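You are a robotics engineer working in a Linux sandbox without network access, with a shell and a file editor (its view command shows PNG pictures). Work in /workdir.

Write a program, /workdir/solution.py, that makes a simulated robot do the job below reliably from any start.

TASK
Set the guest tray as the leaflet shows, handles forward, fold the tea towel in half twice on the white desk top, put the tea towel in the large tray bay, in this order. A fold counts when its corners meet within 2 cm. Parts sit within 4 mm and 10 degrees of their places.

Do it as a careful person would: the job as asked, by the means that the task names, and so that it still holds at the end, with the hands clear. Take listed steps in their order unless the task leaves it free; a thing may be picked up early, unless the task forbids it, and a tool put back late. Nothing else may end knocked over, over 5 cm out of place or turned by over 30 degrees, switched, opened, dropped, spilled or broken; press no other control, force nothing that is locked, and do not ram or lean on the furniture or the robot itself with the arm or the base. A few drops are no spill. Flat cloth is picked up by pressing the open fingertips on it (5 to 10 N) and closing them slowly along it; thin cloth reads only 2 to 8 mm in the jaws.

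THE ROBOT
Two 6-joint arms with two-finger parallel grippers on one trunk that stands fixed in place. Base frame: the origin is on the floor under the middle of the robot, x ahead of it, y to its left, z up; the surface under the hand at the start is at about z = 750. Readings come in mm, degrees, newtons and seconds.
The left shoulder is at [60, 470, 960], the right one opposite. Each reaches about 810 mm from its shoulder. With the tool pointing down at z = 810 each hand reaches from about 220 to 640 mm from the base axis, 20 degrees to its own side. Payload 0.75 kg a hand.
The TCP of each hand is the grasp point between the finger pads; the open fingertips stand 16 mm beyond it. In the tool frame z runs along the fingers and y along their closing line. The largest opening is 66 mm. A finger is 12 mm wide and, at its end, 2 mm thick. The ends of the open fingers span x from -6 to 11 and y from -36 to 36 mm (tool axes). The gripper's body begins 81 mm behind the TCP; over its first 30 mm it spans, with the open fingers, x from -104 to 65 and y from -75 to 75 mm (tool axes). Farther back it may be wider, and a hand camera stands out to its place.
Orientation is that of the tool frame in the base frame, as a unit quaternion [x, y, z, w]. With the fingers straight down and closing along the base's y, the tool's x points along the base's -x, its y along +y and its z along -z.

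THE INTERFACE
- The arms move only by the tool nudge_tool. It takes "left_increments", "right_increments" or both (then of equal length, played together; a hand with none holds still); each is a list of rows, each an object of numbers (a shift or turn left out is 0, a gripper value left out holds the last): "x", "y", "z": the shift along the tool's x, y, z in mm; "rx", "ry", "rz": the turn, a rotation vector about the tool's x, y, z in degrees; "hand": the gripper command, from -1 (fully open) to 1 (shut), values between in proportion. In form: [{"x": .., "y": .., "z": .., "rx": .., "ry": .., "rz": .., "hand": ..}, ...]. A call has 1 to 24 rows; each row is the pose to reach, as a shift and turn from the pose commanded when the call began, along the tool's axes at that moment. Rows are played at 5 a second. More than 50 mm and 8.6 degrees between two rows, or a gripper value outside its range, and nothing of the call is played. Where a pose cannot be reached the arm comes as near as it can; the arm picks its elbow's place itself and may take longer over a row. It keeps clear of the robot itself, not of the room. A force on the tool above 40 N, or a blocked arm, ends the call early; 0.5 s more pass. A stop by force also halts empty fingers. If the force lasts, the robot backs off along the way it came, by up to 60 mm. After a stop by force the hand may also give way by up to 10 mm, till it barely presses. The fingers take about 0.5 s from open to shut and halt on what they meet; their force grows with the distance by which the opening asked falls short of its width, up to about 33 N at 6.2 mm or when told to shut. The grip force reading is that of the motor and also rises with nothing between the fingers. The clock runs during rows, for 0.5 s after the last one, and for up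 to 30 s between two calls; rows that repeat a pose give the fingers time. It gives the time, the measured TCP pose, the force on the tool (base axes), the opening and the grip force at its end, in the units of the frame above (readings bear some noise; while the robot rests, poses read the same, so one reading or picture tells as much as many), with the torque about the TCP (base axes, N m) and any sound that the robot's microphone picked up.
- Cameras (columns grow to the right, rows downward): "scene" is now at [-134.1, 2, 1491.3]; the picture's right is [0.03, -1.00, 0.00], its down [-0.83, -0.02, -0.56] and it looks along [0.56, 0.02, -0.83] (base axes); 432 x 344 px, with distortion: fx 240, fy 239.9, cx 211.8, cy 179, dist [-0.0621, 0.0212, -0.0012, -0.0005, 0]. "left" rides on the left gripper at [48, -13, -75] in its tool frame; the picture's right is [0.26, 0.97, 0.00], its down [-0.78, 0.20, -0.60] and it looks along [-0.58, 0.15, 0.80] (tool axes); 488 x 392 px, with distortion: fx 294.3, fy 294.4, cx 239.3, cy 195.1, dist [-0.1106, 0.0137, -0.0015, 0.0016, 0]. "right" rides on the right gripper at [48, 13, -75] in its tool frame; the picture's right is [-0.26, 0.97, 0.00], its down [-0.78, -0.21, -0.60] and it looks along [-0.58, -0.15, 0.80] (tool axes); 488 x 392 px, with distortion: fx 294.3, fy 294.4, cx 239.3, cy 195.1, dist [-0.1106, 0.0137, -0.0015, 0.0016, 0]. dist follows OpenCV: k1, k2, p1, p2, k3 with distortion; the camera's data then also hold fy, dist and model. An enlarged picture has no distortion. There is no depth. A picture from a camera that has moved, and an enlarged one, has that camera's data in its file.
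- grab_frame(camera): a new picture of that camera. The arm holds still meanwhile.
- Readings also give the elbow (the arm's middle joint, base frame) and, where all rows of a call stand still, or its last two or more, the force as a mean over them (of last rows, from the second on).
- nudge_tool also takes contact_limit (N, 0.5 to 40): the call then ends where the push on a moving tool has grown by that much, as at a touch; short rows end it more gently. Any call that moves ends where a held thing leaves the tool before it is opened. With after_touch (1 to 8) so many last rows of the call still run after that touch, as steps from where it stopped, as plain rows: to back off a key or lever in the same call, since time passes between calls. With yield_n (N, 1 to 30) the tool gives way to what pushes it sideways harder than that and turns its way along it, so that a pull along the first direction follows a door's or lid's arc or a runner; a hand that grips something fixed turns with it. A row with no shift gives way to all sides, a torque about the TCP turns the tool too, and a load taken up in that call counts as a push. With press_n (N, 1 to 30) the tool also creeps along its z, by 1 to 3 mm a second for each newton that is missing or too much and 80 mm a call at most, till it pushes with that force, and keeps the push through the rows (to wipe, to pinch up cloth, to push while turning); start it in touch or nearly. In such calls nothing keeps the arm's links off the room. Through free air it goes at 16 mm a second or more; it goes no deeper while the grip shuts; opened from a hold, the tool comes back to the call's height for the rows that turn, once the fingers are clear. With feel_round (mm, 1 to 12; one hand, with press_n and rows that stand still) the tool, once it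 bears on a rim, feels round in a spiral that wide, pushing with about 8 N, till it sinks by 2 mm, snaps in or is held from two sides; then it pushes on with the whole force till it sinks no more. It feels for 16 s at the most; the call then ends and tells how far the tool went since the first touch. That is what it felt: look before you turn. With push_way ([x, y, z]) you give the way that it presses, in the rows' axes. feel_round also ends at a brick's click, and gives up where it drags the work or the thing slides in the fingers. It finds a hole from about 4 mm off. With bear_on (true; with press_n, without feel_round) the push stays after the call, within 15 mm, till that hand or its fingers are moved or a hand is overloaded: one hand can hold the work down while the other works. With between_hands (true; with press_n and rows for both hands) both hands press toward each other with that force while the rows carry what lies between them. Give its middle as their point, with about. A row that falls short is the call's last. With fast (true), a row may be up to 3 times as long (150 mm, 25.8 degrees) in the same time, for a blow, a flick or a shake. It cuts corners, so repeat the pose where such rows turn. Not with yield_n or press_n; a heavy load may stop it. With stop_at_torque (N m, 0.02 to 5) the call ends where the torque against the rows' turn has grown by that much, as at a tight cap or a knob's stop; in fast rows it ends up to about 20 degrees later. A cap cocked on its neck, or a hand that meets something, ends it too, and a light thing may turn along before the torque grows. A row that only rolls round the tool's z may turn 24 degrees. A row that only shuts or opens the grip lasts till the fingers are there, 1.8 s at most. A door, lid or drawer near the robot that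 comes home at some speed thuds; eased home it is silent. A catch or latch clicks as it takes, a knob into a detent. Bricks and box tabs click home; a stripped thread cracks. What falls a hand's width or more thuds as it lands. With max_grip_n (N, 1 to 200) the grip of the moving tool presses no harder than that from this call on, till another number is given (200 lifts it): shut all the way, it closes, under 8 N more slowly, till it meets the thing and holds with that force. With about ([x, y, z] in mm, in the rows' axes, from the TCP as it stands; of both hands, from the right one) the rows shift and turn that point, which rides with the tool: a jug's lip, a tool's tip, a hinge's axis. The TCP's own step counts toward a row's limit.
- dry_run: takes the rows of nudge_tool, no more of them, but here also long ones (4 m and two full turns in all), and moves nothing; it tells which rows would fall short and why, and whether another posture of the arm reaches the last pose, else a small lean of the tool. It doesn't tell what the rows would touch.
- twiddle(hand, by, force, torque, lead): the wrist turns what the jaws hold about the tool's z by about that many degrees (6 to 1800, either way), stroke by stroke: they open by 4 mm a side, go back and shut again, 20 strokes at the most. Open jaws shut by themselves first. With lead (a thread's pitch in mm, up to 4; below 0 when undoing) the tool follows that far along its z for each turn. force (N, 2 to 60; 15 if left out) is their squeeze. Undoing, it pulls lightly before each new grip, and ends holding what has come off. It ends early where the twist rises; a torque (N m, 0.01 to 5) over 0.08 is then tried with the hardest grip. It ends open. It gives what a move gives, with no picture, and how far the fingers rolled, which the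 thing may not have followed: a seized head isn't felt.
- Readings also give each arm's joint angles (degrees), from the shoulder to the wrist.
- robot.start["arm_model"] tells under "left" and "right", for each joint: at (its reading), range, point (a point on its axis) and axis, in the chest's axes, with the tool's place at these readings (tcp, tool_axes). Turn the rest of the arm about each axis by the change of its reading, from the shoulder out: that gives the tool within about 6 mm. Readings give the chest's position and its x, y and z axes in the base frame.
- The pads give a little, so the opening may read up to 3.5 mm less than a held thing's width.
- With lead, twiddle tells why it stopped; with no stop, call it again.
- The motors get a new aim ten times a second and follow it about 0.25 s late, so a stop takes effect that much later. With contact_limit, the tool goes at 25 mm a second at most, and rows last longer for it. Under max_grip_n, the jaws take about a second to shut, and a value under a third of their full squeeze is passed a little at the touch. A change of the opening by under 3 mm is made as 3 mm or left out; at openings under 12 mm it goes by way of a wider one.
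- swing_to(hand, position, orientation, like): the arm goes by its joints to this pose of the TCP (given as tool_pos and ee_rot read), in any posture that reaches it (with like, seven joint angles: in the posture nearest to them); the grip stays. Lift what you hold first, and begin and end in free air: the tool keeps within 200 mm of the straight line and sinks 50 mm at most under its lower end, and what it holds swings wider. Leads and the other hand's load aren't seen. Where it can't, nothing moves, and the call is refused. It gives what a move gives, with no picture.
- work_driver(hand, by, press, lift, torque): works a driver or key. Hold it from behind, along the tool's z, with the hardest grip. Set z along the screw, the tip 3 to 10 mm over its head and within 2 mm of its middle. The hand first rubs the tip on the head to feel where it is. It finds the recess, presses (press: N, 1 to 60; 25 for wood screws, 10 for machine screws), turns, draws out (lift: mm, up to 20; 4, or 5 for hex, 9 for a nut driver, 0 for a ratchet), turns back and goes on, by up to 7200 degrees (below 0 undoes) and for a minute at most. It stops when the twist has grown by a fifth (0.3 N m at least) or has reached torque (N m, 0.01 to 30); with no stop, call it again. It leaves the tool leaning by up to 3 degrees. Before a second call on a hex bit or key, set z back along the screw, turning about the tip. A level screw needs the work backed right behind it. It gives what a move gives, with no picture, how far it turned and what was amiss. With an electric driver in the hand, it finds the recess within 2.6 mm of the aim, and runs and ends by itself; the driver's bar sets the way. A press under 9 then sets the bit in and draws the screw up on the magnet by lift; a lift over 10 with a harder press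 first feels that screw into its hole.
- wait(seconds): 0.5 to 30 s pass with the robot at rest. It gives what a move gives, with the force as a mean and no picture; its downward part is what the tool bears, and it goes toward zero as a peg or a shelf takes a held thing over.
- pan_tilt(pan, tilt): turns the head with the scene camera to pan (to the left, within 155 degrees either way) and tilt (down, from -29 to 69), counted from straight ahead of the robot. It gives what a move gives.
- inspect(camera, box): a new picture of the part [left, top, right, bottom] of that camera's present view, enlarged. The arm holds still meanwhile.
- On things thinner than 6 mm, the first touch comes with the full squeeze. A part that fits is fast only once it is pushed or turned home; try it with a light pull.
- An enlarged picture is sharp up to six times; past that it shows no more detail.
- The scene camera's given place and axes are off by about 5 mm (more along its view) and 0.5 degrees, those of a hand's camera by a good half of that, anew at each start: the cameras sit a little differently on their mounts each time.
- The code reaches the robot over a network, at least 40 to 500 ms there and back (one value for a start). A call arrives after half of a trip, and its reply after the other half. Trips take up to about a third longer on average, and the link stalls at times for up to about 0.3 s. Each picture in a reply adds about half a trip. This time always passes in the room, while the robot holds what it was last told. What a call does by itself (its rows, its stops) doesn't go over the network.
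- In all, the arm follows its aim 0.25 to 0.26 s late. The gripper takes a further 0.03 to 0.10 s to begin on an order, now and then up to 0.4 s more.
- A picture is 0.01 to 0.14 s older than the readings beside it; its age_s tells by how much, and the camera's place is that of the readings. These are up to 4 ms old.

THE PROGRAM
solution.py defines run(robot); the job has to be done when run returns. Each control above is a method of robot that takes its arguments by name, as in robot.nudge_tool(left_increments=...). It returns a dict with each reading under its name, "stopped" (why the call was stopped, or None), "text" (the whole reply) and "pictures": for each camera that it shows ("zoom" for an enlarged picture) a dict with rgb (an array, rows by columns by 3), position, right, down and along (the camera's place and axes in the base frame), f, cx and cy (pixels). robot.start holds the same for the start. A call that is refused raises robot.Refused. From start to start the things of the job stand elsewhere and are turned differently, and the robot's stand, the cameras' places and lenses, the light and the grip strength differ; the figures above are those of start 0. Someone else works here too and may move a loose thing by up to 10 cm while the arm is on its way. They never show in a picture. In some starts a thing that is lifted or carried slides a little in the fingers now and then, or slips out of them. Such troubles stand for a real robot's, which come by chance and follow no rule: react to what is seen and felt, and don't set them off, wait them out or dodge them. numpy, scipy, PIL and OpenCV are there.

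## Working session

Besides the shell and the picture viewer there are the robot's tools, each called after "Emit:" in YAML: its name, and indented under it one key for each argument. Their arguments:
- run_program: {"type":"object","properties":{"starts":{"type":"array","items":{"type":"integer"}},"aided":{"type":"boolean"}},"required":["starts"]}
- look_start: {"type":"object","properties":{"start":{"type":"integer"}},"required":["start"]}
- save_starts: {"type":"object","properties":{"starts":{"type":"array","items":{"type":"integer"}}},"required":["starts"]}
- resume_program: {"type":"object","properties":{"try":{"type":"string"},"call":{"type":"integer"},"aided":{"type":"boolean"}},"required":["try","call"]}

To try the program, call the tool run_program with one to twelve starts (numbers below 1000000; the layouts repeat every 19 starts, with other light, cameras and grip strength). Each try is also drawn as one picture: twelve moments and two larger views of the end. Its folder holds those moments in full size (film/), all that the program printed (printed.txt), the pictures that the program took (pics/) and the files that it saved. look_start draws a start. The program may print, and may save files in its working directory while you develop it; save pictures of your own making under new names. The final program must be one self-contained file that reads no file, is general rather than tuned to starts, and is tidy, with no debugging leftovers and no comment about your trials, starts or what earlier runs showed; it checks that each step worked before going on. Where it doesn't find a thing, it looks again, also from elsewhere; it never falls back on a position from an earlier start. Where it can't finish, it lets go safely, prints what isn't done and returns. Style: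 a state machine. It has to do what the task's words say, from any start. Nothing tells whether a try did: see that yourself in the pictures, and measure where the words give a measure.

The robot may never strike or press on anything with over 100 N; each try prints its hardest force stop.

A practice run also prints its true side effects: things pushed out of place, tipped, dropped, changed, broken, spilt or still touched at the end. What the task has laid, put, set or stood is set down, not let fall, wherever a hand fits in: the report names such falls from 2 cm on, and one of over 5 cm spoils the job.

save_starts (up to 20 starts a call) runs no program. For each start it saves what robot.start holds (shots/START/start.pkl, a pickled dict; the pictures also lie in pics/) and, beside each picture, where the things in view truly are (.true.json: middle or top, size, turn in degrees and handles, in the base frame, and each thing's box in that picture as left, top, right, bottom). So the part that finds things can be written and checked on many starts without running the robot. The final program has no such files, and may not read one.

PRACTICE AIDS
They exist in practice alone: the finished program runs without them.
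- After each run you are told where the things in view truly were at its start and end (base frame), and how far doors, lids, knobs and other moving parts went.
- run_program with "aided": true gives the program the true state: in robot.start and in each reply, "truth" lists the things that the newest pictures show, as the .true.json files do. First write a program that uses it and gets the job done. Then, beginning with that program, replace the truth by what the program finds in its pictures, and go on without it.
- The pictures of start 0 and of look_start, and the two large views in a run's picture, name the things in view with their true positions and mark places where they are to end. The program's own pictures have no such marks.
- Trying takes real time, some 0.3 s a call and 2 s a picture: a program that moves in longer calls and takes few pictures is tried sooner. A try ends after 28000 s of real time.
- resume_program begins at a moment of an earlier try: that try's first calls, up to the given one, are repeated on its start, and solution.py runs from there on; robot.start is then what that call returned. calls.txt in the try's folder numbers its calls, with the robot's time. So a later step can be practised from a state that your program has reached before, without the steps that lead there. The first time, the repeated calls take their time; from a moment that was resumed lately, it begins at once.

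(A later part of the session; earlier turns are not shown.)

```bash
cd /workdir; cat vis1.py; cat an4.py; cat an6.py; cat e2.py; cat last.sh tile.py
```

```text
from vis0 import *
HUE={'red':(1,-.5,-.5),'yellow':(.5,.5,-1),'green':(-.6,1,-.4),'blue':(-.7,-.3,1),'grey':(1/3,1/3,1/3)}
G=dict(hRt=29.3,hRi=26.3,hRb=25.,hH=40.,cRt=28.3,cRb=21.5,cH=60.,cS1=25.,cS0=17.,cRr=28.,rRo=31.,rRi=26.5,rH=7.,rC=2.5)
def edges(kind,colour,c,eye,G=G,n=60):
    """list of (radius,height,angles,weight-vector or mode,sign,up)"""
    a=(np.arange(n)+.5)*2*np.pi/n; e=np.stack([np.cos(a),np.sin(a),0*a],1); d=eye-c
    def facing(r,h,slope):
        v=d-r*e-[0,0,h]; v/=np.linalg.norm(v,axis=1)[:,None]
        return (v*e).sum(1)-slope*v[:,2]
    out=[]
    if kind=='holder':
        f=facing(G['hRt'],40,.1)
        out+=[('hRt','hH',f<-.02,colour,-1),('hRt','hH',f>.15,'grey',-1),('hRi','hH',f<9,'grey',1),('hRb',0,f>.1,colour,-1)]
    elif kind=='cup':
        f=facing(G['cRt'],60,.11)
        out+=[('cRt','cH',f<-.02,'any',1),('cRr','cH',f>.1,'ridge',1),('s1','cS1',f>.2,'green',1),('s0','cS0',f>.2,'green',-1)]
    else:
        f=facing(G['rRo'],9,0)
        out+=[('rRo','rH',f<-.03,colour,-1),('rRo',0,f>.05,colour,-1),('rRi',0,f<-.05,colour,1),('rRi','bore',(f>.05)&(f<.7),colour,1)]
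    return [(r,h,a[m],w,s) for r,h,m,w,s in out if m.any()]
def val(G,k):
    if k==0: return 0.
    if k=='bore': return G['rH']-G['rC']
    if k=='s1': return G['cRb']+(G['cRt']-G['cRb'])*G['cS1']/60
    if k=='s0': return G['cRb']+(G['cRt']-G['cRb'])*G['cS0']/60
    if k=='cRr': return G.get('cRr',G['cRt']-.4)
    return G[k]
def hidden(P,eye,things,me):
    h=np.zeros(len(P),bool)
    for t in things:
        if t is me or t['kind']=='ring': continue
        H,r0,r1=(40,25,30) if t['kind']=='holder' else (60,22,29)
        for u in np.linspace(0,1,7):
            z=t['c'][2]+H*u; s=(z-P[:,2])/(eye[2]-P[:,2]); X=P+s[:,None]*(eye-P)
            h|=(s>0)&(np.hypot(*(X[:,:2]-t['c'][:2]).T)<r0+(r1-r0)*u+1.5)
    return h
def samples(cam,things,G=G,n=60):
    S=[]
    for i,t in enumerate(things):
        for r,h,a,w,sg in edges(t['kind'],t['colour'],t['c'],cam.p,G,n):
            e=np.stack([np.cos(a),np.sin(a),0*a],1); P=t['c']+val(G,r)*e+[0,0,val(G,h)]
            uv=cam.px(P); T=cam.px(P+.1*np.cross([0,0,1],e))-uv; T/=np.linalg.norm(T,axis=1)[:,None]+1e-12
            N=np.stack([T[:,1],-T[:,0]],1); N*=np.sign(((cam.px(P+.1*e)-uv)*N).sum(1))[:,None]
            H,W=cam.rgb.shape[:2]
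            ok=(uv[:,0]>4)&(uv[:,0]<W-5)&(uv[:,1]>4)&(uv[:,1]<H-5)&~hidden(P,cam.p,things,t)&((P-cam.p)@cam.R[:,2]>20)
            if ok.any(): S.append(dict(i=i,r=r,h=h,e=e[ok],uv=uv[ok],N=N[ok],w=w,sg=sg))
    return S
def prep(cam,mask=None):
    im=cam.rgb.astype(np.float32); cam.im=cv2.GaussianBlur(im,(0,0),.7); cam.lum=cv2.GaussianBlur(im.mean(2),(0,0),4)+15
    cam.mask=np.ones(im.shape[:2],np.float32) if mask is None else mask.astype(np.float32)
def grab(im,uv):
    sh=uv.shape[:-1]; u=uv.reshape(-1,2).astype(np.float32); n=len(u); pad=(-n)%1024
    u=np.vstack([u,np.zeros((pad,2),np.float32)]).reshape(-1,1024,2)
    o=cv2.remap(im,u,None,cv2.INTER_LINEAR,borderMode=cv2.BORDER_CONSTANT)
    return o.reshape((-1,)+im.shape[2:])[:n].reshape(sh+im.shape[2:])
def resp(cam,uv,N,w,sg):
    a,b=grab(cam.im,uv+N),grab(cam.im,uv-N)
    if w=='ridge': r=(grab(cam.im,uv)-(grab(cam.im,uv+1.6*N)+grab(cam.im,uv-1.6*N))/2).mean(-1)*2
    elif w=='any': r=np.linalg.norm(a-b,axis=-1)/1.7
    else: r=sg*(a-b)@np.array(HUE[w],np.float32)
    return r/np.maximum(grab(cam.lum,uv),15)*(grab(cam.mask,uv)>.99)
def shift(cam,S,rad,step):
    g=np.arange(-rad,rad+.1,step); D=np.stack(np.meshgrid(g,g),-1).reshape(-1,2); sc=0
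    for s in S:
        sc=sc+np.tanh(resp(cam,s['uv'][None]+D[:,None],s['N'][None],s['w'],s['sg'])/.25).sum(1)
    k=np.argmax(sc); return D[k],sc[k]/sum(len(s['uv']) for s in S)
def measure(cam,S,rad):
    o=np.arange(-rad,rad+.01,.5); M=[]
    for s in S:
        r=resp(cam,s['uv'][:,None]+o[None,:,None]*s['N'][:,None],s['N'][:,None],s['w'],s['sg'])
        k=np.argmax(r*np.exp(-.5*(o/rad)**2),1); i=np.arange(len(k))
        for _ in range(2): k=np.clip(k,1,len(o)-2); k=k+(r[i,k+1]>r[i,k])-(r[i,k-1]>r[i,k])*1
        k=np.clip(k,1,len(o)-2); a,b,c=r[i,k-1],r[i,k],r[i,k+1]
        ok=(b>.04)&(b>=a)&(b>=c)&(r[:,0]!=0)&(r[:,-1]!=0); d=o[k]+.25*(a-c)/np.minimum(a-2*b+c,-1e-6)
        if ok.any(): M.append(dict(i=s['i'],r=s['r'],h=s['h'],e=s['e'][ok],uv=(s['uv']+d[:,None]*s['N'])[ok],N=s['N'][ok],wt=np.minimum(b[ok]/.15,1),w=s['w']))
    return M
def resid(cam,things,M,G=G):
    P=np.vstack([things[m['i']]['c']+val(G,m['r'])*m['e']+[0,0,val(G,m['h'])] for m in M])
    return ((cam.px(P)-np.vstack([m['uv'] for m in M]))*np.vstack([m['N'] for m in M])).sum(1)*np.concatenate([m['wt'] for m in M])
def track(cam,things,G=G,coarse=30):
    x=np.zeros(6)
    if coarse:
        best=None
        for roll in (-4,0,4):
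            c=cam.moved(np.r_[0,0,0,cam.R[:,2]*roll]); D,sc=shift(c,samples(c,things,G,24),coarse,2)
            if best is None or sc>best[0]: best=sc,D,roll
        sc,D,roll=best
        x[3:]=cam.R[:,2]*roll+np.degrees(cam.R[:,0]*D[1]-cam.R[:,1]*D[0])/cam.f[0]/1.15
    for rad in (8,6,4,3,2,2):
        c=cam.moved(x); M=measure(c,samples(c,things,G),rad)
        x=least_squares(lambda x:np.r_[resid(cam.moved(x),things,M,G),x[:3]/15,x[3:]/8],x,loss='cauchy',f_scale=rad/4).x
    r=resid(cam.moved(x),things,M,G)
    return x,M,np.median(abs(r)),len(r)
def truth_things(tr):
    T=[]
    for t in tr:
        if 'holder' in t['name']: T.append(dict(kind='holder',colour=t['name'].split()[0],c=np.array([*t['centre'][:2],t['foot_top_z'][0]])-10.5*np.array([np.sin(np.radians(t['yaw'])),-np.cos(np.radians(t['yaw'])),0]),yaw=t['yaw']-90))
        if 'white cup' in t['name']: T.append(dict(kind='cup',colour='white',c=np.array([*t['centre'][:2],t['foot_top_z'][0]])))
        if t['name']=='guest tray':
            R=Rot.from_euler('z',t['yaw']+90,degrees=True)
            for k,c in enumerate(['red','yellow','green','blue']): T.append(dict(kind='ring',colour=c,c=np.array([*t['centre'][:2],755])+R.apply([118,105-70*k,0])))
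    return T
def fingermask(side):
    m=np.ones((392,488),np.uint8)
    for poly in ([(0,235),(142,150),(160,180),(128,392),(0,392)],[(320,105),(488,125),(488,392),(455,392),(323,142)]):
        cv2.fillPoly(m,[np.array(poly)],0)
    return m if side=='right' else np.roll(cv2.erode(m[:,::-1],np.ones((13,13))),(-8,-4),(0,1))
import pickle
from vis1 import *
from kin import rx,ry,rz,ik
np.set_printoptions(linewidth=200,suppress=True,precision=2)
T,V,G=pickle.load(open('v/V3.pkl','rb'))
I=[0,1,3,4,5,6]
def chain(side,q):
    sg=1 if side=='right' else -1
    q=np.radians(q); ax=[];pt=[]
    p=np.array([60,-470*sg,960.]); R=rz(sg*q[0]); ax+=[R[:,2]*sg,R[:,1]]; pt+=[p,p]
    R=R@ry(q[1]); p=p+R@[60,0,300]; ax.append(R[:,1]); pt.append(p)
    R=R@ry(q[2]-np.pi/2); p=p+R@[300,0,0]; ax.append(R[:,0]*sg); pt.append(p)
    R=R@rx(sg*q[3]); ax.append(R[:,1]); pt.append(p); R=R@ry(q[4]); ax.append(R[:,0]*sg); pt.append(p); R=R@rx(sg*q[5])
    return p+R@[199.5,0,0],R@np.array([[0,0,1],[0,1,0],[-1,0,0.]]),np.array(ax),np.array(pt)
def grav(side,q):
    p,R,ax,pt=chain(side,q)
    ms=[(1,.8,(pt[1]+pt[2])/2+.2*(pt[2]-pt[1])),(2,.7,(pt[2]+pt[3])/2),(4,.9,pt[4]+100*R[:,2])]
    return np.array([sum(np.cross(c-pt[j],[0,0,-9.81*m/1000])@ax[j] for k,m,c in ms if k>=j or (k==4 and j<=5)) for j in range(6)])
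for side in('right','left'):
    D=[v for v in V if v['name']==side]
    def model(x,v):
        q=np.array(v['read'][side+'_joint angles'])[I]; p0,R0,_,_=chain(side,q); g=grav(side,q)
        p,R,_,_=chain(side,q+x[:6]+np.r_[0,x[12:16],0]*g)
        c=v['cam']; cp=R0.T@(c.p-p0); cR=R0.T@c.R
        B=Rot.from_rotvec(x[19:22],degrees=True).as_matrix(); S=np.array([60,470*(1 if side=='left' else -1),960])
        p=S+B@(p-S)+x[16:19]; R=B@R
        cp2=p+R@(cp+x[6:9]); cR2=R@Rot.from_rotvec(x[9:12],degrees=True).as_matrix()@cR
        m=c.moved(v['x']); L=170
        return np.r_[(cp2+L*cR2[:,2])-(m.p+L*m.R[:,2]),Rot.from_matrix(cR2@m.R.T).as_rotvec(degrees=True)]
    for name,sig in (('offs+mount',[3]*6+[2]*3+[.3]*3+[1e-3]*4+[1e-3]*6),('+flex',[3]*6+[2]*3+[.3]*3+[1]*4+[1e-3]*6),('+base',[3]*6+[2]*3+[.3]*3+[1]*4+[10]*3+[2]*3)):
        f=lambda x:np.r_[np.concatenate([model(x,v)/([.4]*3+[.1]*3) for v in D]),x/sig]
        x=least_squares(f,np.zeros(22)).x; r=np.array([model(x,v) for v in D])
        print(side,name,'rms',r.std(0),'\n  q',x[:6],'mount',x[6:12],'flex',x[12:16],'base',x[16:])
    print(r)
import pickle
from vis1 import *
np.set_printoptions(linewidth=200,suppress=True,precision=2)
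V=[]
def add(pic,r,side,key):
    c=Cam(pic); R=Rot.from_quat(r[side+'_ee_rot']).as_matrix(); p=np.array(r[side+'_tool_pos'])
    c.p=R.T@(c.p-p); c.R=R.T@c.R; prep(c); V.append(dict(cam=c,open=r[side+'_opening'],key=key))
for s in range(19):
    d=pickle.load(open(f'shots/{s}/start.pkl','rb'))
    for side in('left','right'):
        add(d['pictures'][side],d,side,(s,side))
        if s<4: print(V[-1]['cam'].p,V[-1]['cam'].R.ravel(),V[-1]['cam'].f,V[-1]['cam'].c)
LOG=pickle.load(open('runs/006_start0/log.pkl','rb'))
for n,k,r in LOG[1:]:
    if n=='nudge_tool': last=r
    if n in('grab_frame','inspect') and k['camera']!='scene': add(list(r['pictures'].values())[0],last,k['camera'],(0,k['camera']))
print([v['open'] for v in V[38:]])
# points (x, y beyond the inner face, z): A tip front inner, B tip back inner, C along inner back edge, A2 tip front outer, D along outer front edge, E along inner front edge
P0=np.array([[6,0,16],[-6,0,16],[-15,0,-20],[6,2,16],[16,12,-15],[16,0,-15.]])
def segs(P,v,side):
    out=[]
    for sg in(1,-1):
        Q=P*[1,sg,1]+[0,sg*v['open']/2,0]; t=np.linspace(.12,.9,10)[:,None]
        for a,b in((0,1),(1,2),(3,4)):
            out.append((Q[a]+t*(Q[b]-Q[a]),Q[b]-Q[a],Q.mean(0)))
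    return out
keys=sorted({v['key'] for v in V}); X={k:np.zeros(6) for k in keys}; P=P0.copy()
def cam_of(v): return v['cam'].moved(X[v['key']])
for rad in(14,9,6,4,3,2):
    for v in V:
        c=cam_of(v); v['M']=[]; z=c.f[0]/294
        for Q,T,mid in segs(P,v,v['key'][1]):
            uv=c.px(Q); t=c.px(Q+.01*T)-uv; t/=np.linalg.norm(t,axis=1)[:,None]; N=np.stack([t[:,1],-t[:,0]],1); N*=np.sign(((uv-c.px(mid))*N).sum(1).mean())
            o=np.arange(-rad*z,rad*z+.01,.5); r=resp(c,uv[:,None]+o[None,:,None]*N[:,None],N[:,None],'grey',1)*grab(c.lum,uv[:,None]+o[None,:,None]*N[:,None])
            k=np.argmax(r,1).clip(1,len(o)-2); i=np.arange(len(k)); a,b,cc=r[i,k-1],r[i,k],r[i,k+1]
            d=o[k]+.25*(a-cc)/np.minimum(a-2*b+cc,-1e-6); ok=(b>12)&(b>=a)&(b>=cc)
            v['M'].append((uv+np.where(ok,d,0)[:,None]*N,N*ok[:,None]))
    def f(p):
        global P
        P=P0+p[:18].reshape(6,3)
        for i,k in enumerate(keys): X[k]=p[18+6*i:24+6*i]
        R=[]
        for v in V:
            c=cam_of(v); Q=np.vstack([s[0] for s in segs(P,v,0)])
            R.append(((c.px(Q)-np.vstack([m[0] for m in v['M']]))*np.vstack([m[1] for m in v['M']])).sum(1)/.4)
        pr=np.array([[3,1,.1],[3,1,1],[8,3,.1],[3,2,1],[8,8,.1],[1,1,1]]).ravel()
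        return np.concatenate(R+[p[:18]/pr,p[18:]/np.tile([2,2,2,.25,.25,.25],len(keys))])
    p=np.r_[(P-P0).ravel(),np.concatenate([X[k] for k in keys])]
    for it in range(2):
        r=f(p); J=np.stack([(f(p+1e-3*e)-r)/1e-3 for e in np.eye(len(p))],1); w=1/(1+(r/rad)**2); w[-len(p):]=1
        p=p-np.linalg.solve(J.T@(J*w[:,None]),J.T@(w*r))
    r=f(p)[:-len(p)]; print(rad,np.median(abs(r[r!=0]))*.4)
print(P); A=np.array([X[k] for k in keys]); print(A[:6]); print(A.mean(0),A.std(0))
for n,i in enumerate((39,45,48,55)):
    v=V[i]; cv2.imwrite(f'v/t{n}.png',draw(cam_of(v),[s[0] for s in segs(P,v,0)],sc=2))
def towel(r):
    for t in r['truth'] if isinstance(r['truth'],list) else r['truth']['things']:
        if t['name']=='tea towel': print('  towel',t['own_corners'],t['lies_open'],t['top_z']); return np.array(t['own_corners'])
def settle(A,p,n=2):
    for i in range(n):
        A.go(A.cp+(np.array(p)-A.p))
def pinch(L,g,yaw,lean,h0,N=7):
    z=ori(yaw,lean)[:,2]
    t=np.array([g[0],g[1],750])-16*z
    L.go(t+[0,0,60],yaw,lean,hand=h0); L.go(t+[0,0,18]); settle(L,t+[0,0,10],1); L.rep('over')
    down=list(map(float,L.cR.T@[0,0,-1]))
    r=L.rows([(L.cp,L.cR,h0)]*10,press_n=N,push_way=down); L.rep('pressed')
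    L.robot.grab_frame(camera='left')
    r=L.rows([(L.cp,L.cR,h) for h in list(np.linspace(h0,1,10))+[1]*3],press_n=N,push_way=down); L.rep('closed')
    L.robot.grab_frame(camera='left')
    L.cp=L.p+[0,0,-12]
def main(robot):
    L,R=Arm(robot,'left'),Arm(robot,'right')
    C=towel(robot.start)
    R.go([300,-520,1030])
    snap=lambda: towel(robot.inspect(camera='scene',box=[50,105,185,230]))
    far=(C[2]+C[3])/2; near=(C[0]+C[1])/2; u=(far-near); u[2]=0; u/=np.linalg.norm(u); yaw=np.degrees(np.arctan2(u[1],u[0]))
    g=far-u*22
    L.go([500,400,900])
    pinch(L,g,yaw,(25*u[0],25*u[1]),-0.2)
    L.go(L.p+[0,0,50]-u*10,step=10); L.rep('lift'); snap(); robot.grab_frame(camera='left')
    L.go([*(g-u*110)[:2],900],lean=(10,0),step=15); L.rep(); snap()
    L.go([*(g-u*200)[:2],930],lean=(0,0),step=15); L.rep(); snap()
    L.go([*(g-u*300)[:2],870],lean=(0,0),step=15); L.rep(); snap()
    L.go([*(near+u*20)[:2],785],lean=(0,0),step=15); L.rep(); snap(); robot.grab_frame(camera='left')
    L.go(L.cp,hand=-0.2,hold=3); L.go(L.cp+[0,0,100],step=15); snap(); robot.grab_frame(camera='left')
    L.go([300,600,1030],hand=-1); snap()
D=$(ls -d runs/* | tail -1); python3 tile.py v/a.png ${1:-4} ${2:-1.0} 1.7 $(ls $D/pics/*.png | tail -n +4); date
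import sys,cv2,numpy as np
# usage: tile.py out cols scale gain files...
out,cols,sc,gain=sys.argv[1],int(sys.argv[2]),float(sys.argv[3]),float(sys.argv[4])
ims=[]
for f in sys.argv[5:]:
    im=cv2.imread(f)
    if im is None: print('missing',f); continue
    im=np.clip(im.astype(float)*gain,0,255).astype(np.uint8)
    im=cv2.resize(im,None,fx=sc,fy=sc,interpolation=cv2.INTER_CUBIC if sc>1 else cv2.INTER_AREA)
    cv2.putText(im,f.split('/')[-1][:-4],(3,14),0,0.5,(0,255,255),1)
    ims.append(im)
H=max(i.shape[0] for i in ims);W=max(i.shape[1] for i in ims)
rows=(len(ims)+cols-1)//cols
o=np.zeros((rows*H,cols*W,3),np.uint8)
for k,i in enumerate(ims): o[k//cols*H:k//cols*H+i.shape[0],k%cols*W:k%cols*W+i.shape[1]]=i
cv2.imwrite(out,o)
```

View /workdir/start0/pics/000_scene.png

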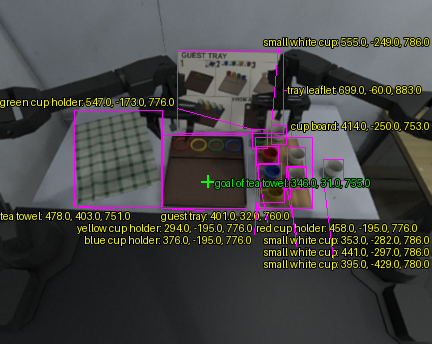

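```bash
cd /workdir; ls runs runs/001*/pics runs/002*/pics | head -80; cat shots/0/pics/000_scene.true.json | head -150
```

```text
runs:
002_start0
003_start0
004_start13
005_start13
006_start0
006_start13
006_start6

runs/002_start0/pics:
000_left.json
000_left.png
000_right.json
000_right.png
000_scene.json
000_scene.png
002_scene.json
002_scene.png
003_zoom.json
003_zoom.png
004_zoom.json
004_zoom.png
005_zoom.json
005_zoom.png
006_zoom.json
006_zoom.png
007_zoom.json
007_zoom.png
008_zoom.json
008_zoom.png
009_zoom.json
009_zoom.png
010_zoom.json
010_zoom.png
011_zoom.json
011_zoom.png
013_zoom.json
013_zoom.png
{"time_s": 0.0, "things": [{"name": "guest tray", "centre": [401.0, 32.0, 760.0], "size": [290.0, 320.0, 20.0], "yaw": -90.0, "tilt": 0, "foot_top_z": [750.0, 770.0], "box": [161, 135, 247, 208]}, {"name": "red cup holder", "centre": [458.0, -195.0, 776.0], "size": [59.0, 80.0, 40.0], "yaw": -180.0, "tilt": 0, "foot_top_z": [756.0, 796.0], "box": [256, 146, 278, 164]}, {"name": "small white cup", "centre": [353.0, -282.0, 786.0], "size": [57.0, 57.0, 60.0], "yaw": -87.0, "tilt": 0, "foot_top_z": [756.0, 816.0], "box": [286, 166, 306, 188]}, {"name": "yellow cup holder", "centre": [294.0, -195.0, 776.0], "size": [59.0, 80.0, 40.0], "yaw": -180.0, "tilt": 0, "foot_top_z": [756.0, 796.0], "box": [259, 182, 284, 202]}, {"name": "small white cup", "centre": [441.0, -297.0, 786.0], "size": [57.0, 57.0, 60.0], "yaw": -117.0, "tilt": 0, "foot_top_z": [756.0, 816.0], "box": [287, 147, 305, 167]}, {"name": "green cup holder", "centre": [547.0, -173.0, 776.0], "size": [59.0, 80.0, 40.0], "yaw": 88.0, "tilt": 0, "foot_top_z": [756.0, 796.0], "box": [252, 129, 267, 148]}, {"name": "small white cup", "centre": [395.0, -429.0, 780.0], "size": [57.0, 57.0, 60.0], "yaw": -55.0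, "tilt": 0, "foot_top_z": [750.0, 810.0], "box": [323, 159, 343, 180]}, {"name": "blue cup holder", "centre": [376.0, -195.0, 776.0], "size": [59.0, 80.0, 40.0], "yaw": -180.0, "tilt": 0, "foot_top_z": [756.0, 796.0], "box": [258, 163, 281, 182]}, {"name": "small white cup", "centre": [555.0, -249.0, 786.0], "size": [57.0, 57.0, 60.0], "yaw": -85.0, "tilt": 0, "foot_top_z": [756.0, 816.0], "box": [271, 125, 286, 144]}, {"name": "tea towel", "centre": [478.0, 403.0, 751.0], "corners": [[725.0, 341.0, 754.0], [615.0, 617.0, 752.0], [232.0, 465.0, 752.0], [337.0, 190.0, 751.0]], "top_z": 762.0, "own_corners": [[232.0, 465.0, 752.0], [337.0, 190.0, 751.0], [725.0, 341.0, 754.0], [615.0, 617.0, 752.0]], "lies_open": 0.99, "box": [74, 110, 162, 206]}, {"name": "white desk top", "top": [507.0, 35.0, 750.0], "size": [1160.0, 540.0], "yaw": -90.0}, {"name": "large tray bay", "top": [346.0, 31.0, 755.0], "size": [280.0, 200.0], "yaw": -90.0}, {"name": "cup board", "centre": [414.0, -250.0, 753.0], "size": [180.0, 320.0, 6.0], "yaw": -90.0, "tilt": 0, "foot_top_z": [750.0, 756.0], "box": [255, 137, 312, 208]}, {"name": "tray leaflet", "centre": [699.0, -60.0, 883.0], "size": [420.0, 193.0, 265.0], "yaw": -90.0, "tilt": 0, "foot_top_z": [750.0, 1015.0], "box": [177, 51, 283, 133]}]}ls: cannot access 'runs/001*/pics': No such file or directory
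```

```bash
cd /workdir; python3 tile.py v/a.png 3 1.2 1.7 runs/002_start0/pics/00[3-9]_zoom.png runs/002_start0/pics/01[0-1]_zoom.png; cat runs/002_start0/calls.txt | head -30
```

```text
1 2.7 s nudge_tool
2 3.1 s grab_frame
3 3.7 s inspect
4 4.3 s inspect
5 4.9 s inspect
6 5.5 s inspect
7 6.1 s inspect
8 6.7 s inspect
9 7.2 s inspect
10 7.8 s inspect
11 8.4 s inspect
12 9.0 s inspect
13 9.6 s dry_run
```

View /workdir/v/a.png

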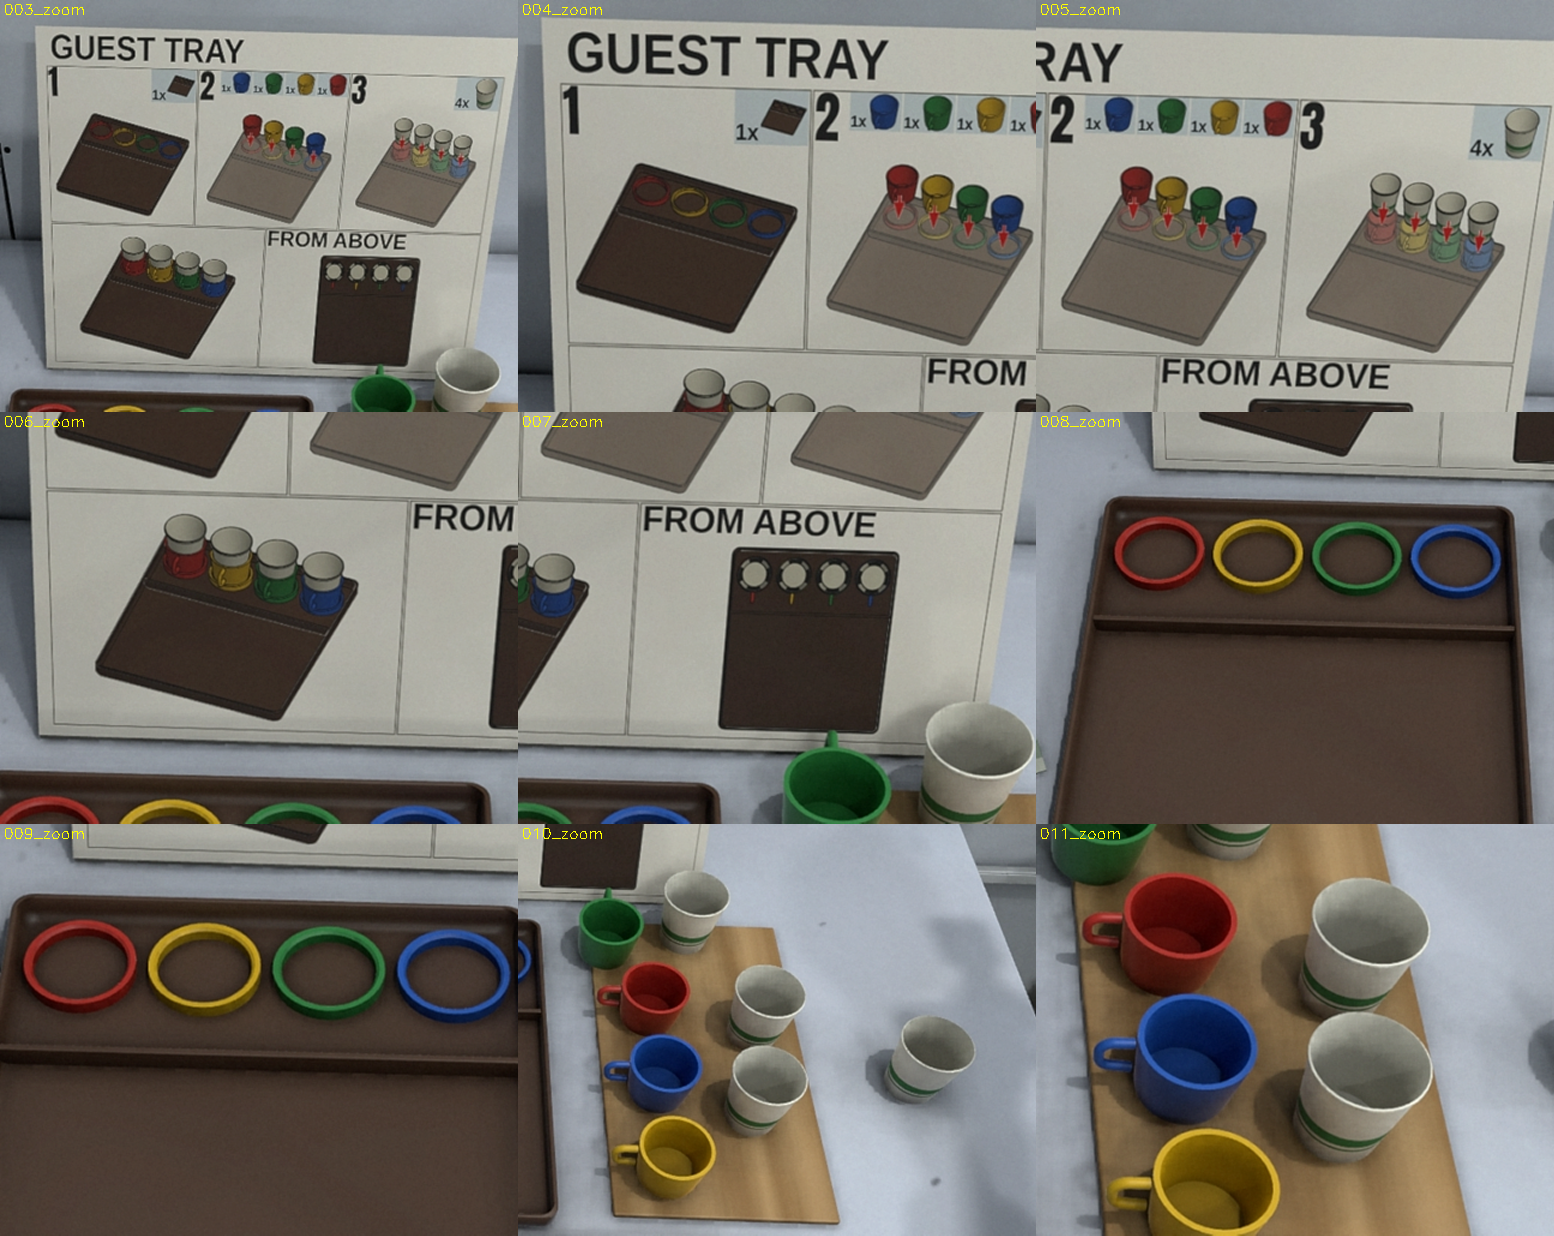

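```bash
cd /workdir; cat runs/003_start0/pics/005*.json | head -5; echo; python3 - <<'E'
import pickle
L=pickle.load(open('runs/003_start0/log.pkl','rb'))
for n,k,r in L[1:8]:
    print(n,{a:b for a,b in r.items() if a not in('pictures','truth','text')}, {c:{a:b for a,b in p.items() if a!='rgb'} for c,p in r.get('pictures',{}).items()})
print(L[1][2]['text'])
E
time python3 an6.py | tail -22
```

```text
{"position": [-134.1, 2.0, 1491.3], "right": [0.0273, -0.9996, 0.0], "down": [-0.8294, -0.0227, -0.5582], "along": [0.558, 0.0152, -0.8297], "f": 848.1, "cx": -92.7, "cy": 230.7, "age_s": 0.031}
nudge_tool {'stopped': None, 'clock': 3.0, 'left_tool_pos': [302.2, 477.9, 1034.5], 'left_ee_rot': [0.001, 1.0, 0.0, -0.005], 'left_wrist_force': [2.8, 0.1, 1.4], 'left_moment': [-0.04, -0.07, 0.06], 'left_opening': 66.0, 'left_finger_force': 0.1, 'left_joint angles': [-1.8, -21.4, 0.0, 116.5, 0.0, 85.5, -2.0], 'left_elbow': [5.9, 468.0, 1261.2], 'right_tool_pos': [382.5, -164.6, 985.0], 'right_ee_rot': [-0.003, 1.0, -0.008, -0.008], 'right_wrist_force': [0.7, 2.0, 0.7], 'right_moment': [-0.02, 0.02, 0.01], 'right_opening': 66.0, 'right_finger_force': 0.1, 'right_joint angles': [43.4, 18.4, 0.0, 79.4, 0.0, 83.4, 43.0], 'right_elbow': [170.1, -366.0, 1226.1], "left joints allow a turn about the tool's z of": [170.0, -170.0], 'chest position': [-0.1, -0.1, 959.9], 'chest axes': [[1.0, 0.0, 0.0], [0.0, 1.0, 0.0], [0.0, 0.0, 1.0]], 'head pan, tilt': [1.6, 56.1]} {}
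nudge_tool {'stopped': None, 'clock': 6.0, 'left_tool_pos': [301.9, 478.2, 1034.3], 'left_ee_rot': [0.002, 1.0, 0.0, -0.006], 'left_wrist_force': [2.5, -0.6, 0.7], 'left_moment': [-0.01, -0.04, 0.06], 'left_opening': 66.0, 'left_finger_force': 0.1, 'left_joint angles': [-1.9, -21.5, 0.0, 116.6, 0.0, 85.6, -2.1], 'left_elbow': [5.9, 468.0, 1261.2], 'right_tool_pos': [304.9, -518.0, 1032.8], 'right_ee_rot': [-0.002, 1.0, 0.003, -0.01], 'right_wrist_force': [2.7, -0.1, -0.8], 'right_moment': [0.02, -0.04, -0.05], 'right_opening': 66.0, 'right_finger_force': 0.1, 'right_joint angles': [-11.1, -19.7, 0.0, 115.5, 0.1, 85.4, -11.4], 'right_elbow': [15.8, -461.2, 1262.8], "right joints allow a turn about the tool's z of": [180.0, -160.0], 'chest position': [-0.1, -0.1, 959.9], 'chest axes': [[1.0, 0.0, 0.0], [0.0, 1.0, 0.0], [0.0, 0.0, 1.0]], 'head pan, tilt': [1.6, 56.1]} {}
inspect {'stopped': None, '5.06 times; it has an f, cx and cy of its own': ''} {'zoom': {'position': array([-134.1,    2. , 1491.3]), 'right': array([ 0.0273, -0.9996,  0.    ]), 'down': array([-0.8294, -0.0226, -0.5582]), 'along': array([ 0.558 ,  0.0152, -0.8297]), 'f': 1213.8, 'cx': 237.9, 'cy': 301.2, 'age_s': 0.042}}
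inspect {'stopped': None, '3.53 times; it has an f, cx and cy of its own': ''} {'zoom': {'position': array([-134.1,    2. , 1491.3]), 'right': array([ 0.0273, -0.9996,  0.    ]), 'down': array([-0.8294, -0.0227, -0.5582]), 'along': array([ 0.558 ,  0.0152, -0.8297]), 'f': 848.1, 'cx': -92.7, 'cy': 230.7, 'age_s': 0.031}}
nudge_tool {'stopped': None, 'clock': 9.7, 'left_tool_pos': [301.5, 478.3, 1034.1], 'left_ee_rot': [0.002, 1.0, 0.0, -0.006], 'left_wrist_force': [2.5, -0.6, 0.5], 'left_moment': [0.0, -0.07, 0.02], 'left_opening': 66.0, 'left_finger_force': 0.1, 'left_joint angles': [-1.9, -21.5, 0.0, 116.7, 0.0, 85.6, -2.2], 'left_elbow': [5.2, 468.0, 1261.0], 'right_tool_pos': [377.1, -283.5, 951.1], 'right_ee_rot': [-0.005, 1.0, -0.005, -0.01], 'right_wrist_force': [-2.6, -1.7, -1.0], 'right_moment': [-0.05, 0.01, 0.07], 'right_opening': 66.0, 'right_finger_force': 0.0, 'right_joint angles': [30.4, 5.9, 0.0, 103.9, 0.1, 71.6, 29.7], 'right_elbow': [138.1, -423.9, 1251.9], "right joints allow a turn about the tool's z of": [140.0, -200.0], 'chest position': [-0.1, -0.1, 959.9], 'chest axes': [[1.0, 0.0, 0.0], [0.0, 1.0, 0.0], [0.0, 0.0, 1.0]], 'head pan, tilt': [1.6, 56.1]} {}
grab_frame {'stopped': None, 'taken': ''} {'right': {'position': array([ 331.2, -270.7, 1027.3]), 'right': array([ 0.2448,  0.9695, -0.0152]), 'down': array([ 0.7885, -0.19  ,  0.5849]), 'along': array([ 0.5642, -0.1552, -0.811 ]), 'f': 294.3, 'cx': 239.3, 'cy': 195.1, 'fy': 294.4, 'dist': array([-0.1106,  0.0137, -0.0015,  0.0016,  0.    ]), 'model': 'radial', 'age_s': 0.029}}
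nudge_tool {'stopped': None, 'clock': 11.6, 'left_tool_pos': [301.2, 478.5, 1034.1], 'left_ee_rot': [0.002, 1.0, 0.0, -0.006], 'left_wrist_force': [1.7, -0.3, 0.1], 'left_moment': [-0.04, -0.04, 0.05], 'left_opening': 66.0, 'left_finger_force': 0.1, 'left_joint angles': [-1.9, -21.5, 0.0, 116.7, 0.0, 85.6, -2.2], 'left_elbow': [5.2, 468.0, 1261.0], 'right_tool_pos': [396.8, -254.8, 902.6], 'right_ee_rot': [-0.004, 1.0, -0.006, -0.01], 'right_wrist_force': [-2.7, -2.7, -1.3], 'right_moment': [-0.03, 0.05, 0.08], 'right_opening': 66.0, 'right_finger_force': 0.1, 'right_joint angles': [32.5, 15.0, 0.0, 101.1, 0.1, 65.3, 32.0], 'right_elbow': [174.1, -396.9, 1234.0], "right joints allow a turn about the tool's z of": [140.0, -200.0], 'chest position': [-0.1, -0.1, 959.9], 'chest axes': [[1.0, 0.0, 0.0], [0.0, 1.0, 0.0], [0.0, 0.0, 1.0]], 'head pan, tilt': [1.6, 56.1]} {}
clock: 3.0
left_tool_pos: [302.2, 477.9, 1034.5]
left_ee_rot: [0.001, 1.0, 0.0, -0.005]
left_wrist_force: [2.8, 0.1, 1.4]
left_moment: [-0.04, -0.07, 0.06]
left_opening: 66.0
left_finger_force: 0.1
left_joint angles: [-1.8, -21.4, 0.0, 116.5, 0.0, 85.5, -2.0]
left_elbow: [5.9, 468.0, 1261.2]
right_tool_pos: [382.5, -164.6, 985.0]
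right_ee_rot: [-0.003, 1.0, -0.008, -0.008]
right_wrist_force: [0.7, 2.0, 0.7]
right_moment: [-0.02, 0.02, 0.01]
right_opening: 66.0
right_finger_force: 0.1
right_joint angles: [43.4, 18.4, 0.0, 79.4, 0.0, 83.4, 43.0]
right_elbow: [170.1, -366.0, 1226.1]
left joints allow a turn about the tool's z of: [170.0, -170.0]
chest position: [-0.1, -0.1, 959.9]
chest axes: [[1.0, 0.0, 0.0], [0.0, 1.0, 0.0], [0.0, 0.0, 1.0]]
head pan, tilt: [1.6, 56.1]
[ 47.85 -13.18 -75.06] [ 0.25 -0.78 -0.58  0.97  0.2   0.15  0.   -0.6   0.8 ] [294.3 294.4] [239.3 195.1]
[ 48.47  13.18 -75.05] [-0.26 -0.77 -0.58  0.97 -0.21 -0.15 -0.   -0.6   0.8 ] [294.3 294.4] [239.3 195.1]
[66.0, 66.0, 58.0, 58.0, 49.0, 49.0, 33.0, 33.0, 16.0, 16.0, 66.0, 66.0, 58.0, 58.0, 50.0, 50.0, 33.0, 33.0, 17.0, 17.0]
14 0.9742412343344139
9 0.4503646876766414
6 0.28318595466116453
4 0.19904497616983874
3 0.19141861025809392
2 0.16953027392947162
[[  7.18   0.01  16.01]
 [ -1.77  -0.06  15.86]
 [-14.23   3.32 -20.  ]
 [  7.88   2.46  16.19]
 [ 14.44  14.99 -15.  ]
 [ 16.     0.   -15.  ]]
[[-4.38 -1.07  1.6   0.24  0.01  0.37]
 [ 0.77  1.07 -0.45 -0.52  0.09  0.01]
 [-1.3   0.65  2.8   0.15 -0.13  0.02]
 [-0.46 -1.35  2.75 -0.18  0.09  0.09]
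 [-1.25 -0.25  0.65  0.12  0.01 -0.26]
 [ 0.05 -2.44  3.41  0.17 -0.08 -0.02]]
[-0.08  0.13 -0.16 -0.13 -0.01  0.07] [2.52 1.36 3.38 0.31 0.15 0.36]
real	0m20.621s
user	0m21.689s
sys	0m0.320s
```

```bash
cd /workdir; cat an5.py; cat e3.py; cat e1.py; python3 - <<'E'
import pickle
T,V,G=pickle.load(open('/workdir/v/V3.pkl','rb'))
print(G)
E
```

```text
import pickle,sys
from kin import *
np.set_printoptions(linewidth=200,suppress=True,precision=2)
I=[0,1,3,4,5,6]
exec(open('an4.py').read().split("I=[0,1,3,4,5,6]")[1].split("for side in")[0])
D=[]
for st in (0,6,13):
    LOG=pickle.load(open(f'runs/006_start{st}/log.pkl','rb')); c={}
    for n,k,r in LOG:
        if n=='swing_to': c[k['hand']]=[np.array(k['position']),np.diag([-1.,1,-1])]
        if n!='nudge_tool': continue
        for s in c:
            if s+'_increments' not in k: continue
            qs=[ik(s,*c[s])]
            for row in k[s+'_increments']:
                p=c[s][0]+c[s][1]@[row['x'],row['y'],row['z']]; R=c[s][1]@Rot.from_rotvec([row['rx'],row['ry'],row['rz']],degrees=True).as_matrix()
                qs.append(ik(s,p,R))
            c[s]=[p,R]
            q=np.array(r[s+'_joint angles'])
            if any(x is None for x in qs): continue
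            if len(qs)<10 and np.linalg.norm(qs[-1]-qs[-2])<1e-6: D.append((st,s,q[I],(q-qs[-1])[I],(qs[-1]-qs[0])[I]))
for j in range(6):
  print('joint',j)
  for st in (0,6,13):
    for s in('left','right'):
        d=[x for x in D if x[0]==st and x[1]==s and abs(x[4][j])>[.9,2.4,2,1.2,1.2,1.5][j]]
        g=np.array([grav(s,x[2])[j] for x in d]); e=np.array([x[3][j] for x in d]); sg=np.sign([x[4][j] for x in d])
        A=np.stack([g*0+1,g,-sg,-sg*abs(g)],1) if j in(1,2,4) else np.stack([g*0+1,g,-sg],1) if j==3 else np.stack([g*0+1,-sg],1)
        x=np.linalg.lstsq(A,e,rcond=None)[0]; print('  ',st,s,len(d),x,'rms',round((A@x-e).std(),2),'g',round(g.min(),2),round(g.max(),2))
for j in (1,2,4):
  for sgn in(1,-1):
    d=sorted([(round(grav(x[1],x[2])[j],2),round(x[3][j],2)) for x in D if x[0]==6 and x[4][j]*sgn>[.9,2.4,2,1.2,1.2,1.5][j]]); print(j,sgn,' '.join(f'{a}:{b}' for a,b in d))
def sync(A,p):
    R=ori(0); r=A.robot.swing_to(hand=A.side,position=list(map(float,p)),orientation=[0,1,0,0]); A.read(r); A.cp=np.array(p,float); A.cR=R; A.par=np.zeros(3); A.rep('swing')
def main(robot):
    L,R=Arm(robot,'left'),Arm(robot,'right')
    sync(R,[330,-450,1000]); sync(L,[330,450,1000])
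    rng=np.random.default_rng(int(robot.start['left_tool_pos'][0]))
    first=abs(robot.start['left_tool_pos'][0]-334.2)<.2
    for A,sg in((R,-1),(L,1)):
        for i in range(7):
            a=np.radians(rng.uniform(0,50)); d=[230,330,430,520,600,640,400][i]; lean=max(0,(d-530)/4)+rng.uniform(0,8)
            if d>590: a=np.radians(rng.uniform(42,50))
            u=np.array([np.cos(a),-sg*np.sin(a)]); p=np.array([*(np.array([60,470*sg])+d*u),870 if d>300 else 900])
            A.go(p,rng.uniform(-60,60)-sg*np.degrees(a),lean*u)
            for k in range(4):
                v=rng.normal(size=3); v*=22/np.linalg.norm(v)
                A.go(p+v,A.par[0]+rng.choice([-4,4]),lean*u+rng.normal(size=2)*2,step=7,hold=1)
        A.go([330,450*sg,1000],0,(0,0))
    if first:
        for A,p in ((L,[400,120,950]),(R,[400,-120,950])):
            A.go([600,330*np.sign(p[1]),930],0,(30,0)) if A is R else A.go([420,420,900])
            A.go([450,-450,880],0,(10,0)) if A is R else None
            for h in(-1,-.75,-.5,0,.5):
                A.go(A.cp,hand=h,hold=3); robot.grab_frame(camera=A.side); robot.inspect(camera=A.side,box=[110,60,380,240])
            A.go([330,450*np.sign(p[1]),1000],0,(0,0),hand=-1)
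        for yaw,lean in((0,(0,0)),(90,(0,0)),(160,(0,0)),(-90,(0,0)),(90,(0,50)),(0,(0,50))):
            R.go([400,-100,1000],yaw,lean); robot.inspect(camera='scene',box=[170,20,320,150])
def main(robot):
    L,R=Arm(robot,'left'),Arm(robot,'right')
    L.go([300,480,1030]); R.go([300,-520,1030])
    for box in ([165,120,250,187],[245,115,350,210]): robot.inspect(camera='scene',box=box)
    for p,yaw,lean in [([380,-280,950],0,(0,0)),([400,-250,900],0,(0,0)),([350,-230,870],0,(0,0)),([400,-250,880],45,(0,0)),([400,-250,880],90,(0,0)),([400,-250,880],150,(0,0)),
            ([400,-250,880],-45,(0,0)),([400,-250,880],-90,(0,0)),([400,-250,880],0,(0,0)),([450,-250,880],0,(20,0)),([420,-250,880],0,(0,25)),([420,-250,880],0,(0,-25)),([280,-260,880],0,(0,0)),
            ([420,-60,900],0,(0,0)),([450,-60,860],45,(10,10)),([480,-20,850],45,(20,20)),([480,-20,850],0,(20,20)),([400,-250,900],0,(0,0))]:
        R.go(p,yaw,lean); R.rep(); robot.grab_frame(camera='right')
    R.go([300,-520,1030])
    for p,yaw,lean in [([420,100,950],0,(0,0)),([450,100,880],0,(0,0)),([470,100,840],0,(0,0)),([470,100,840],-45,(0,0)),([480,70,840],-45,(12,-12)),([480,20,840],-45,(20,-20)),([480,20,840],0,(20,-20)),([450,100,880],45,(0,0)),([450,100,880],-90,(0,0)),([450,100,880],0,(0,0))]:
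        L.go(p,yaw,lean); L.rep(); robot.grab_frame(camera='left')
    print('fine steps')
    for d in [(1,0,0)]*4+[(-1,0,0)]*6+[(0,2,0)]*3+[(0,-2,0)]*4+[(0,0,-2)]*4+[(0,0,2)]*5:
        L.go(L.cp+d); print(d,np.round(L.p,1),np.round(L.p-L.cp,1),L.F)
    L.read(robot.wait(seconds=2)); L.rep()
{'hRt': np.float64(29.686964049467992), 'hRi': np.float64(26.400493022034393), 'hRb': np.float64(24.00566849698279), 'hH': 40.0, 'cRt': np.float64(28.998233542915873), 'cRb': np.float64(21.358644412685596), 'cH': 60.0, 'cS1': np.float64(26.604710532453957), 'cS0': np.float64(19.18125450863843), 'cRr': np.float64(28.96244669777761), 'rRo': np.float64(31.08204210779549), 'rRi': np.float64(26.58958568518054), 'rH': np.float64(8.376211373435318), 'rC': np.float64(1.7884769894631765)}
```

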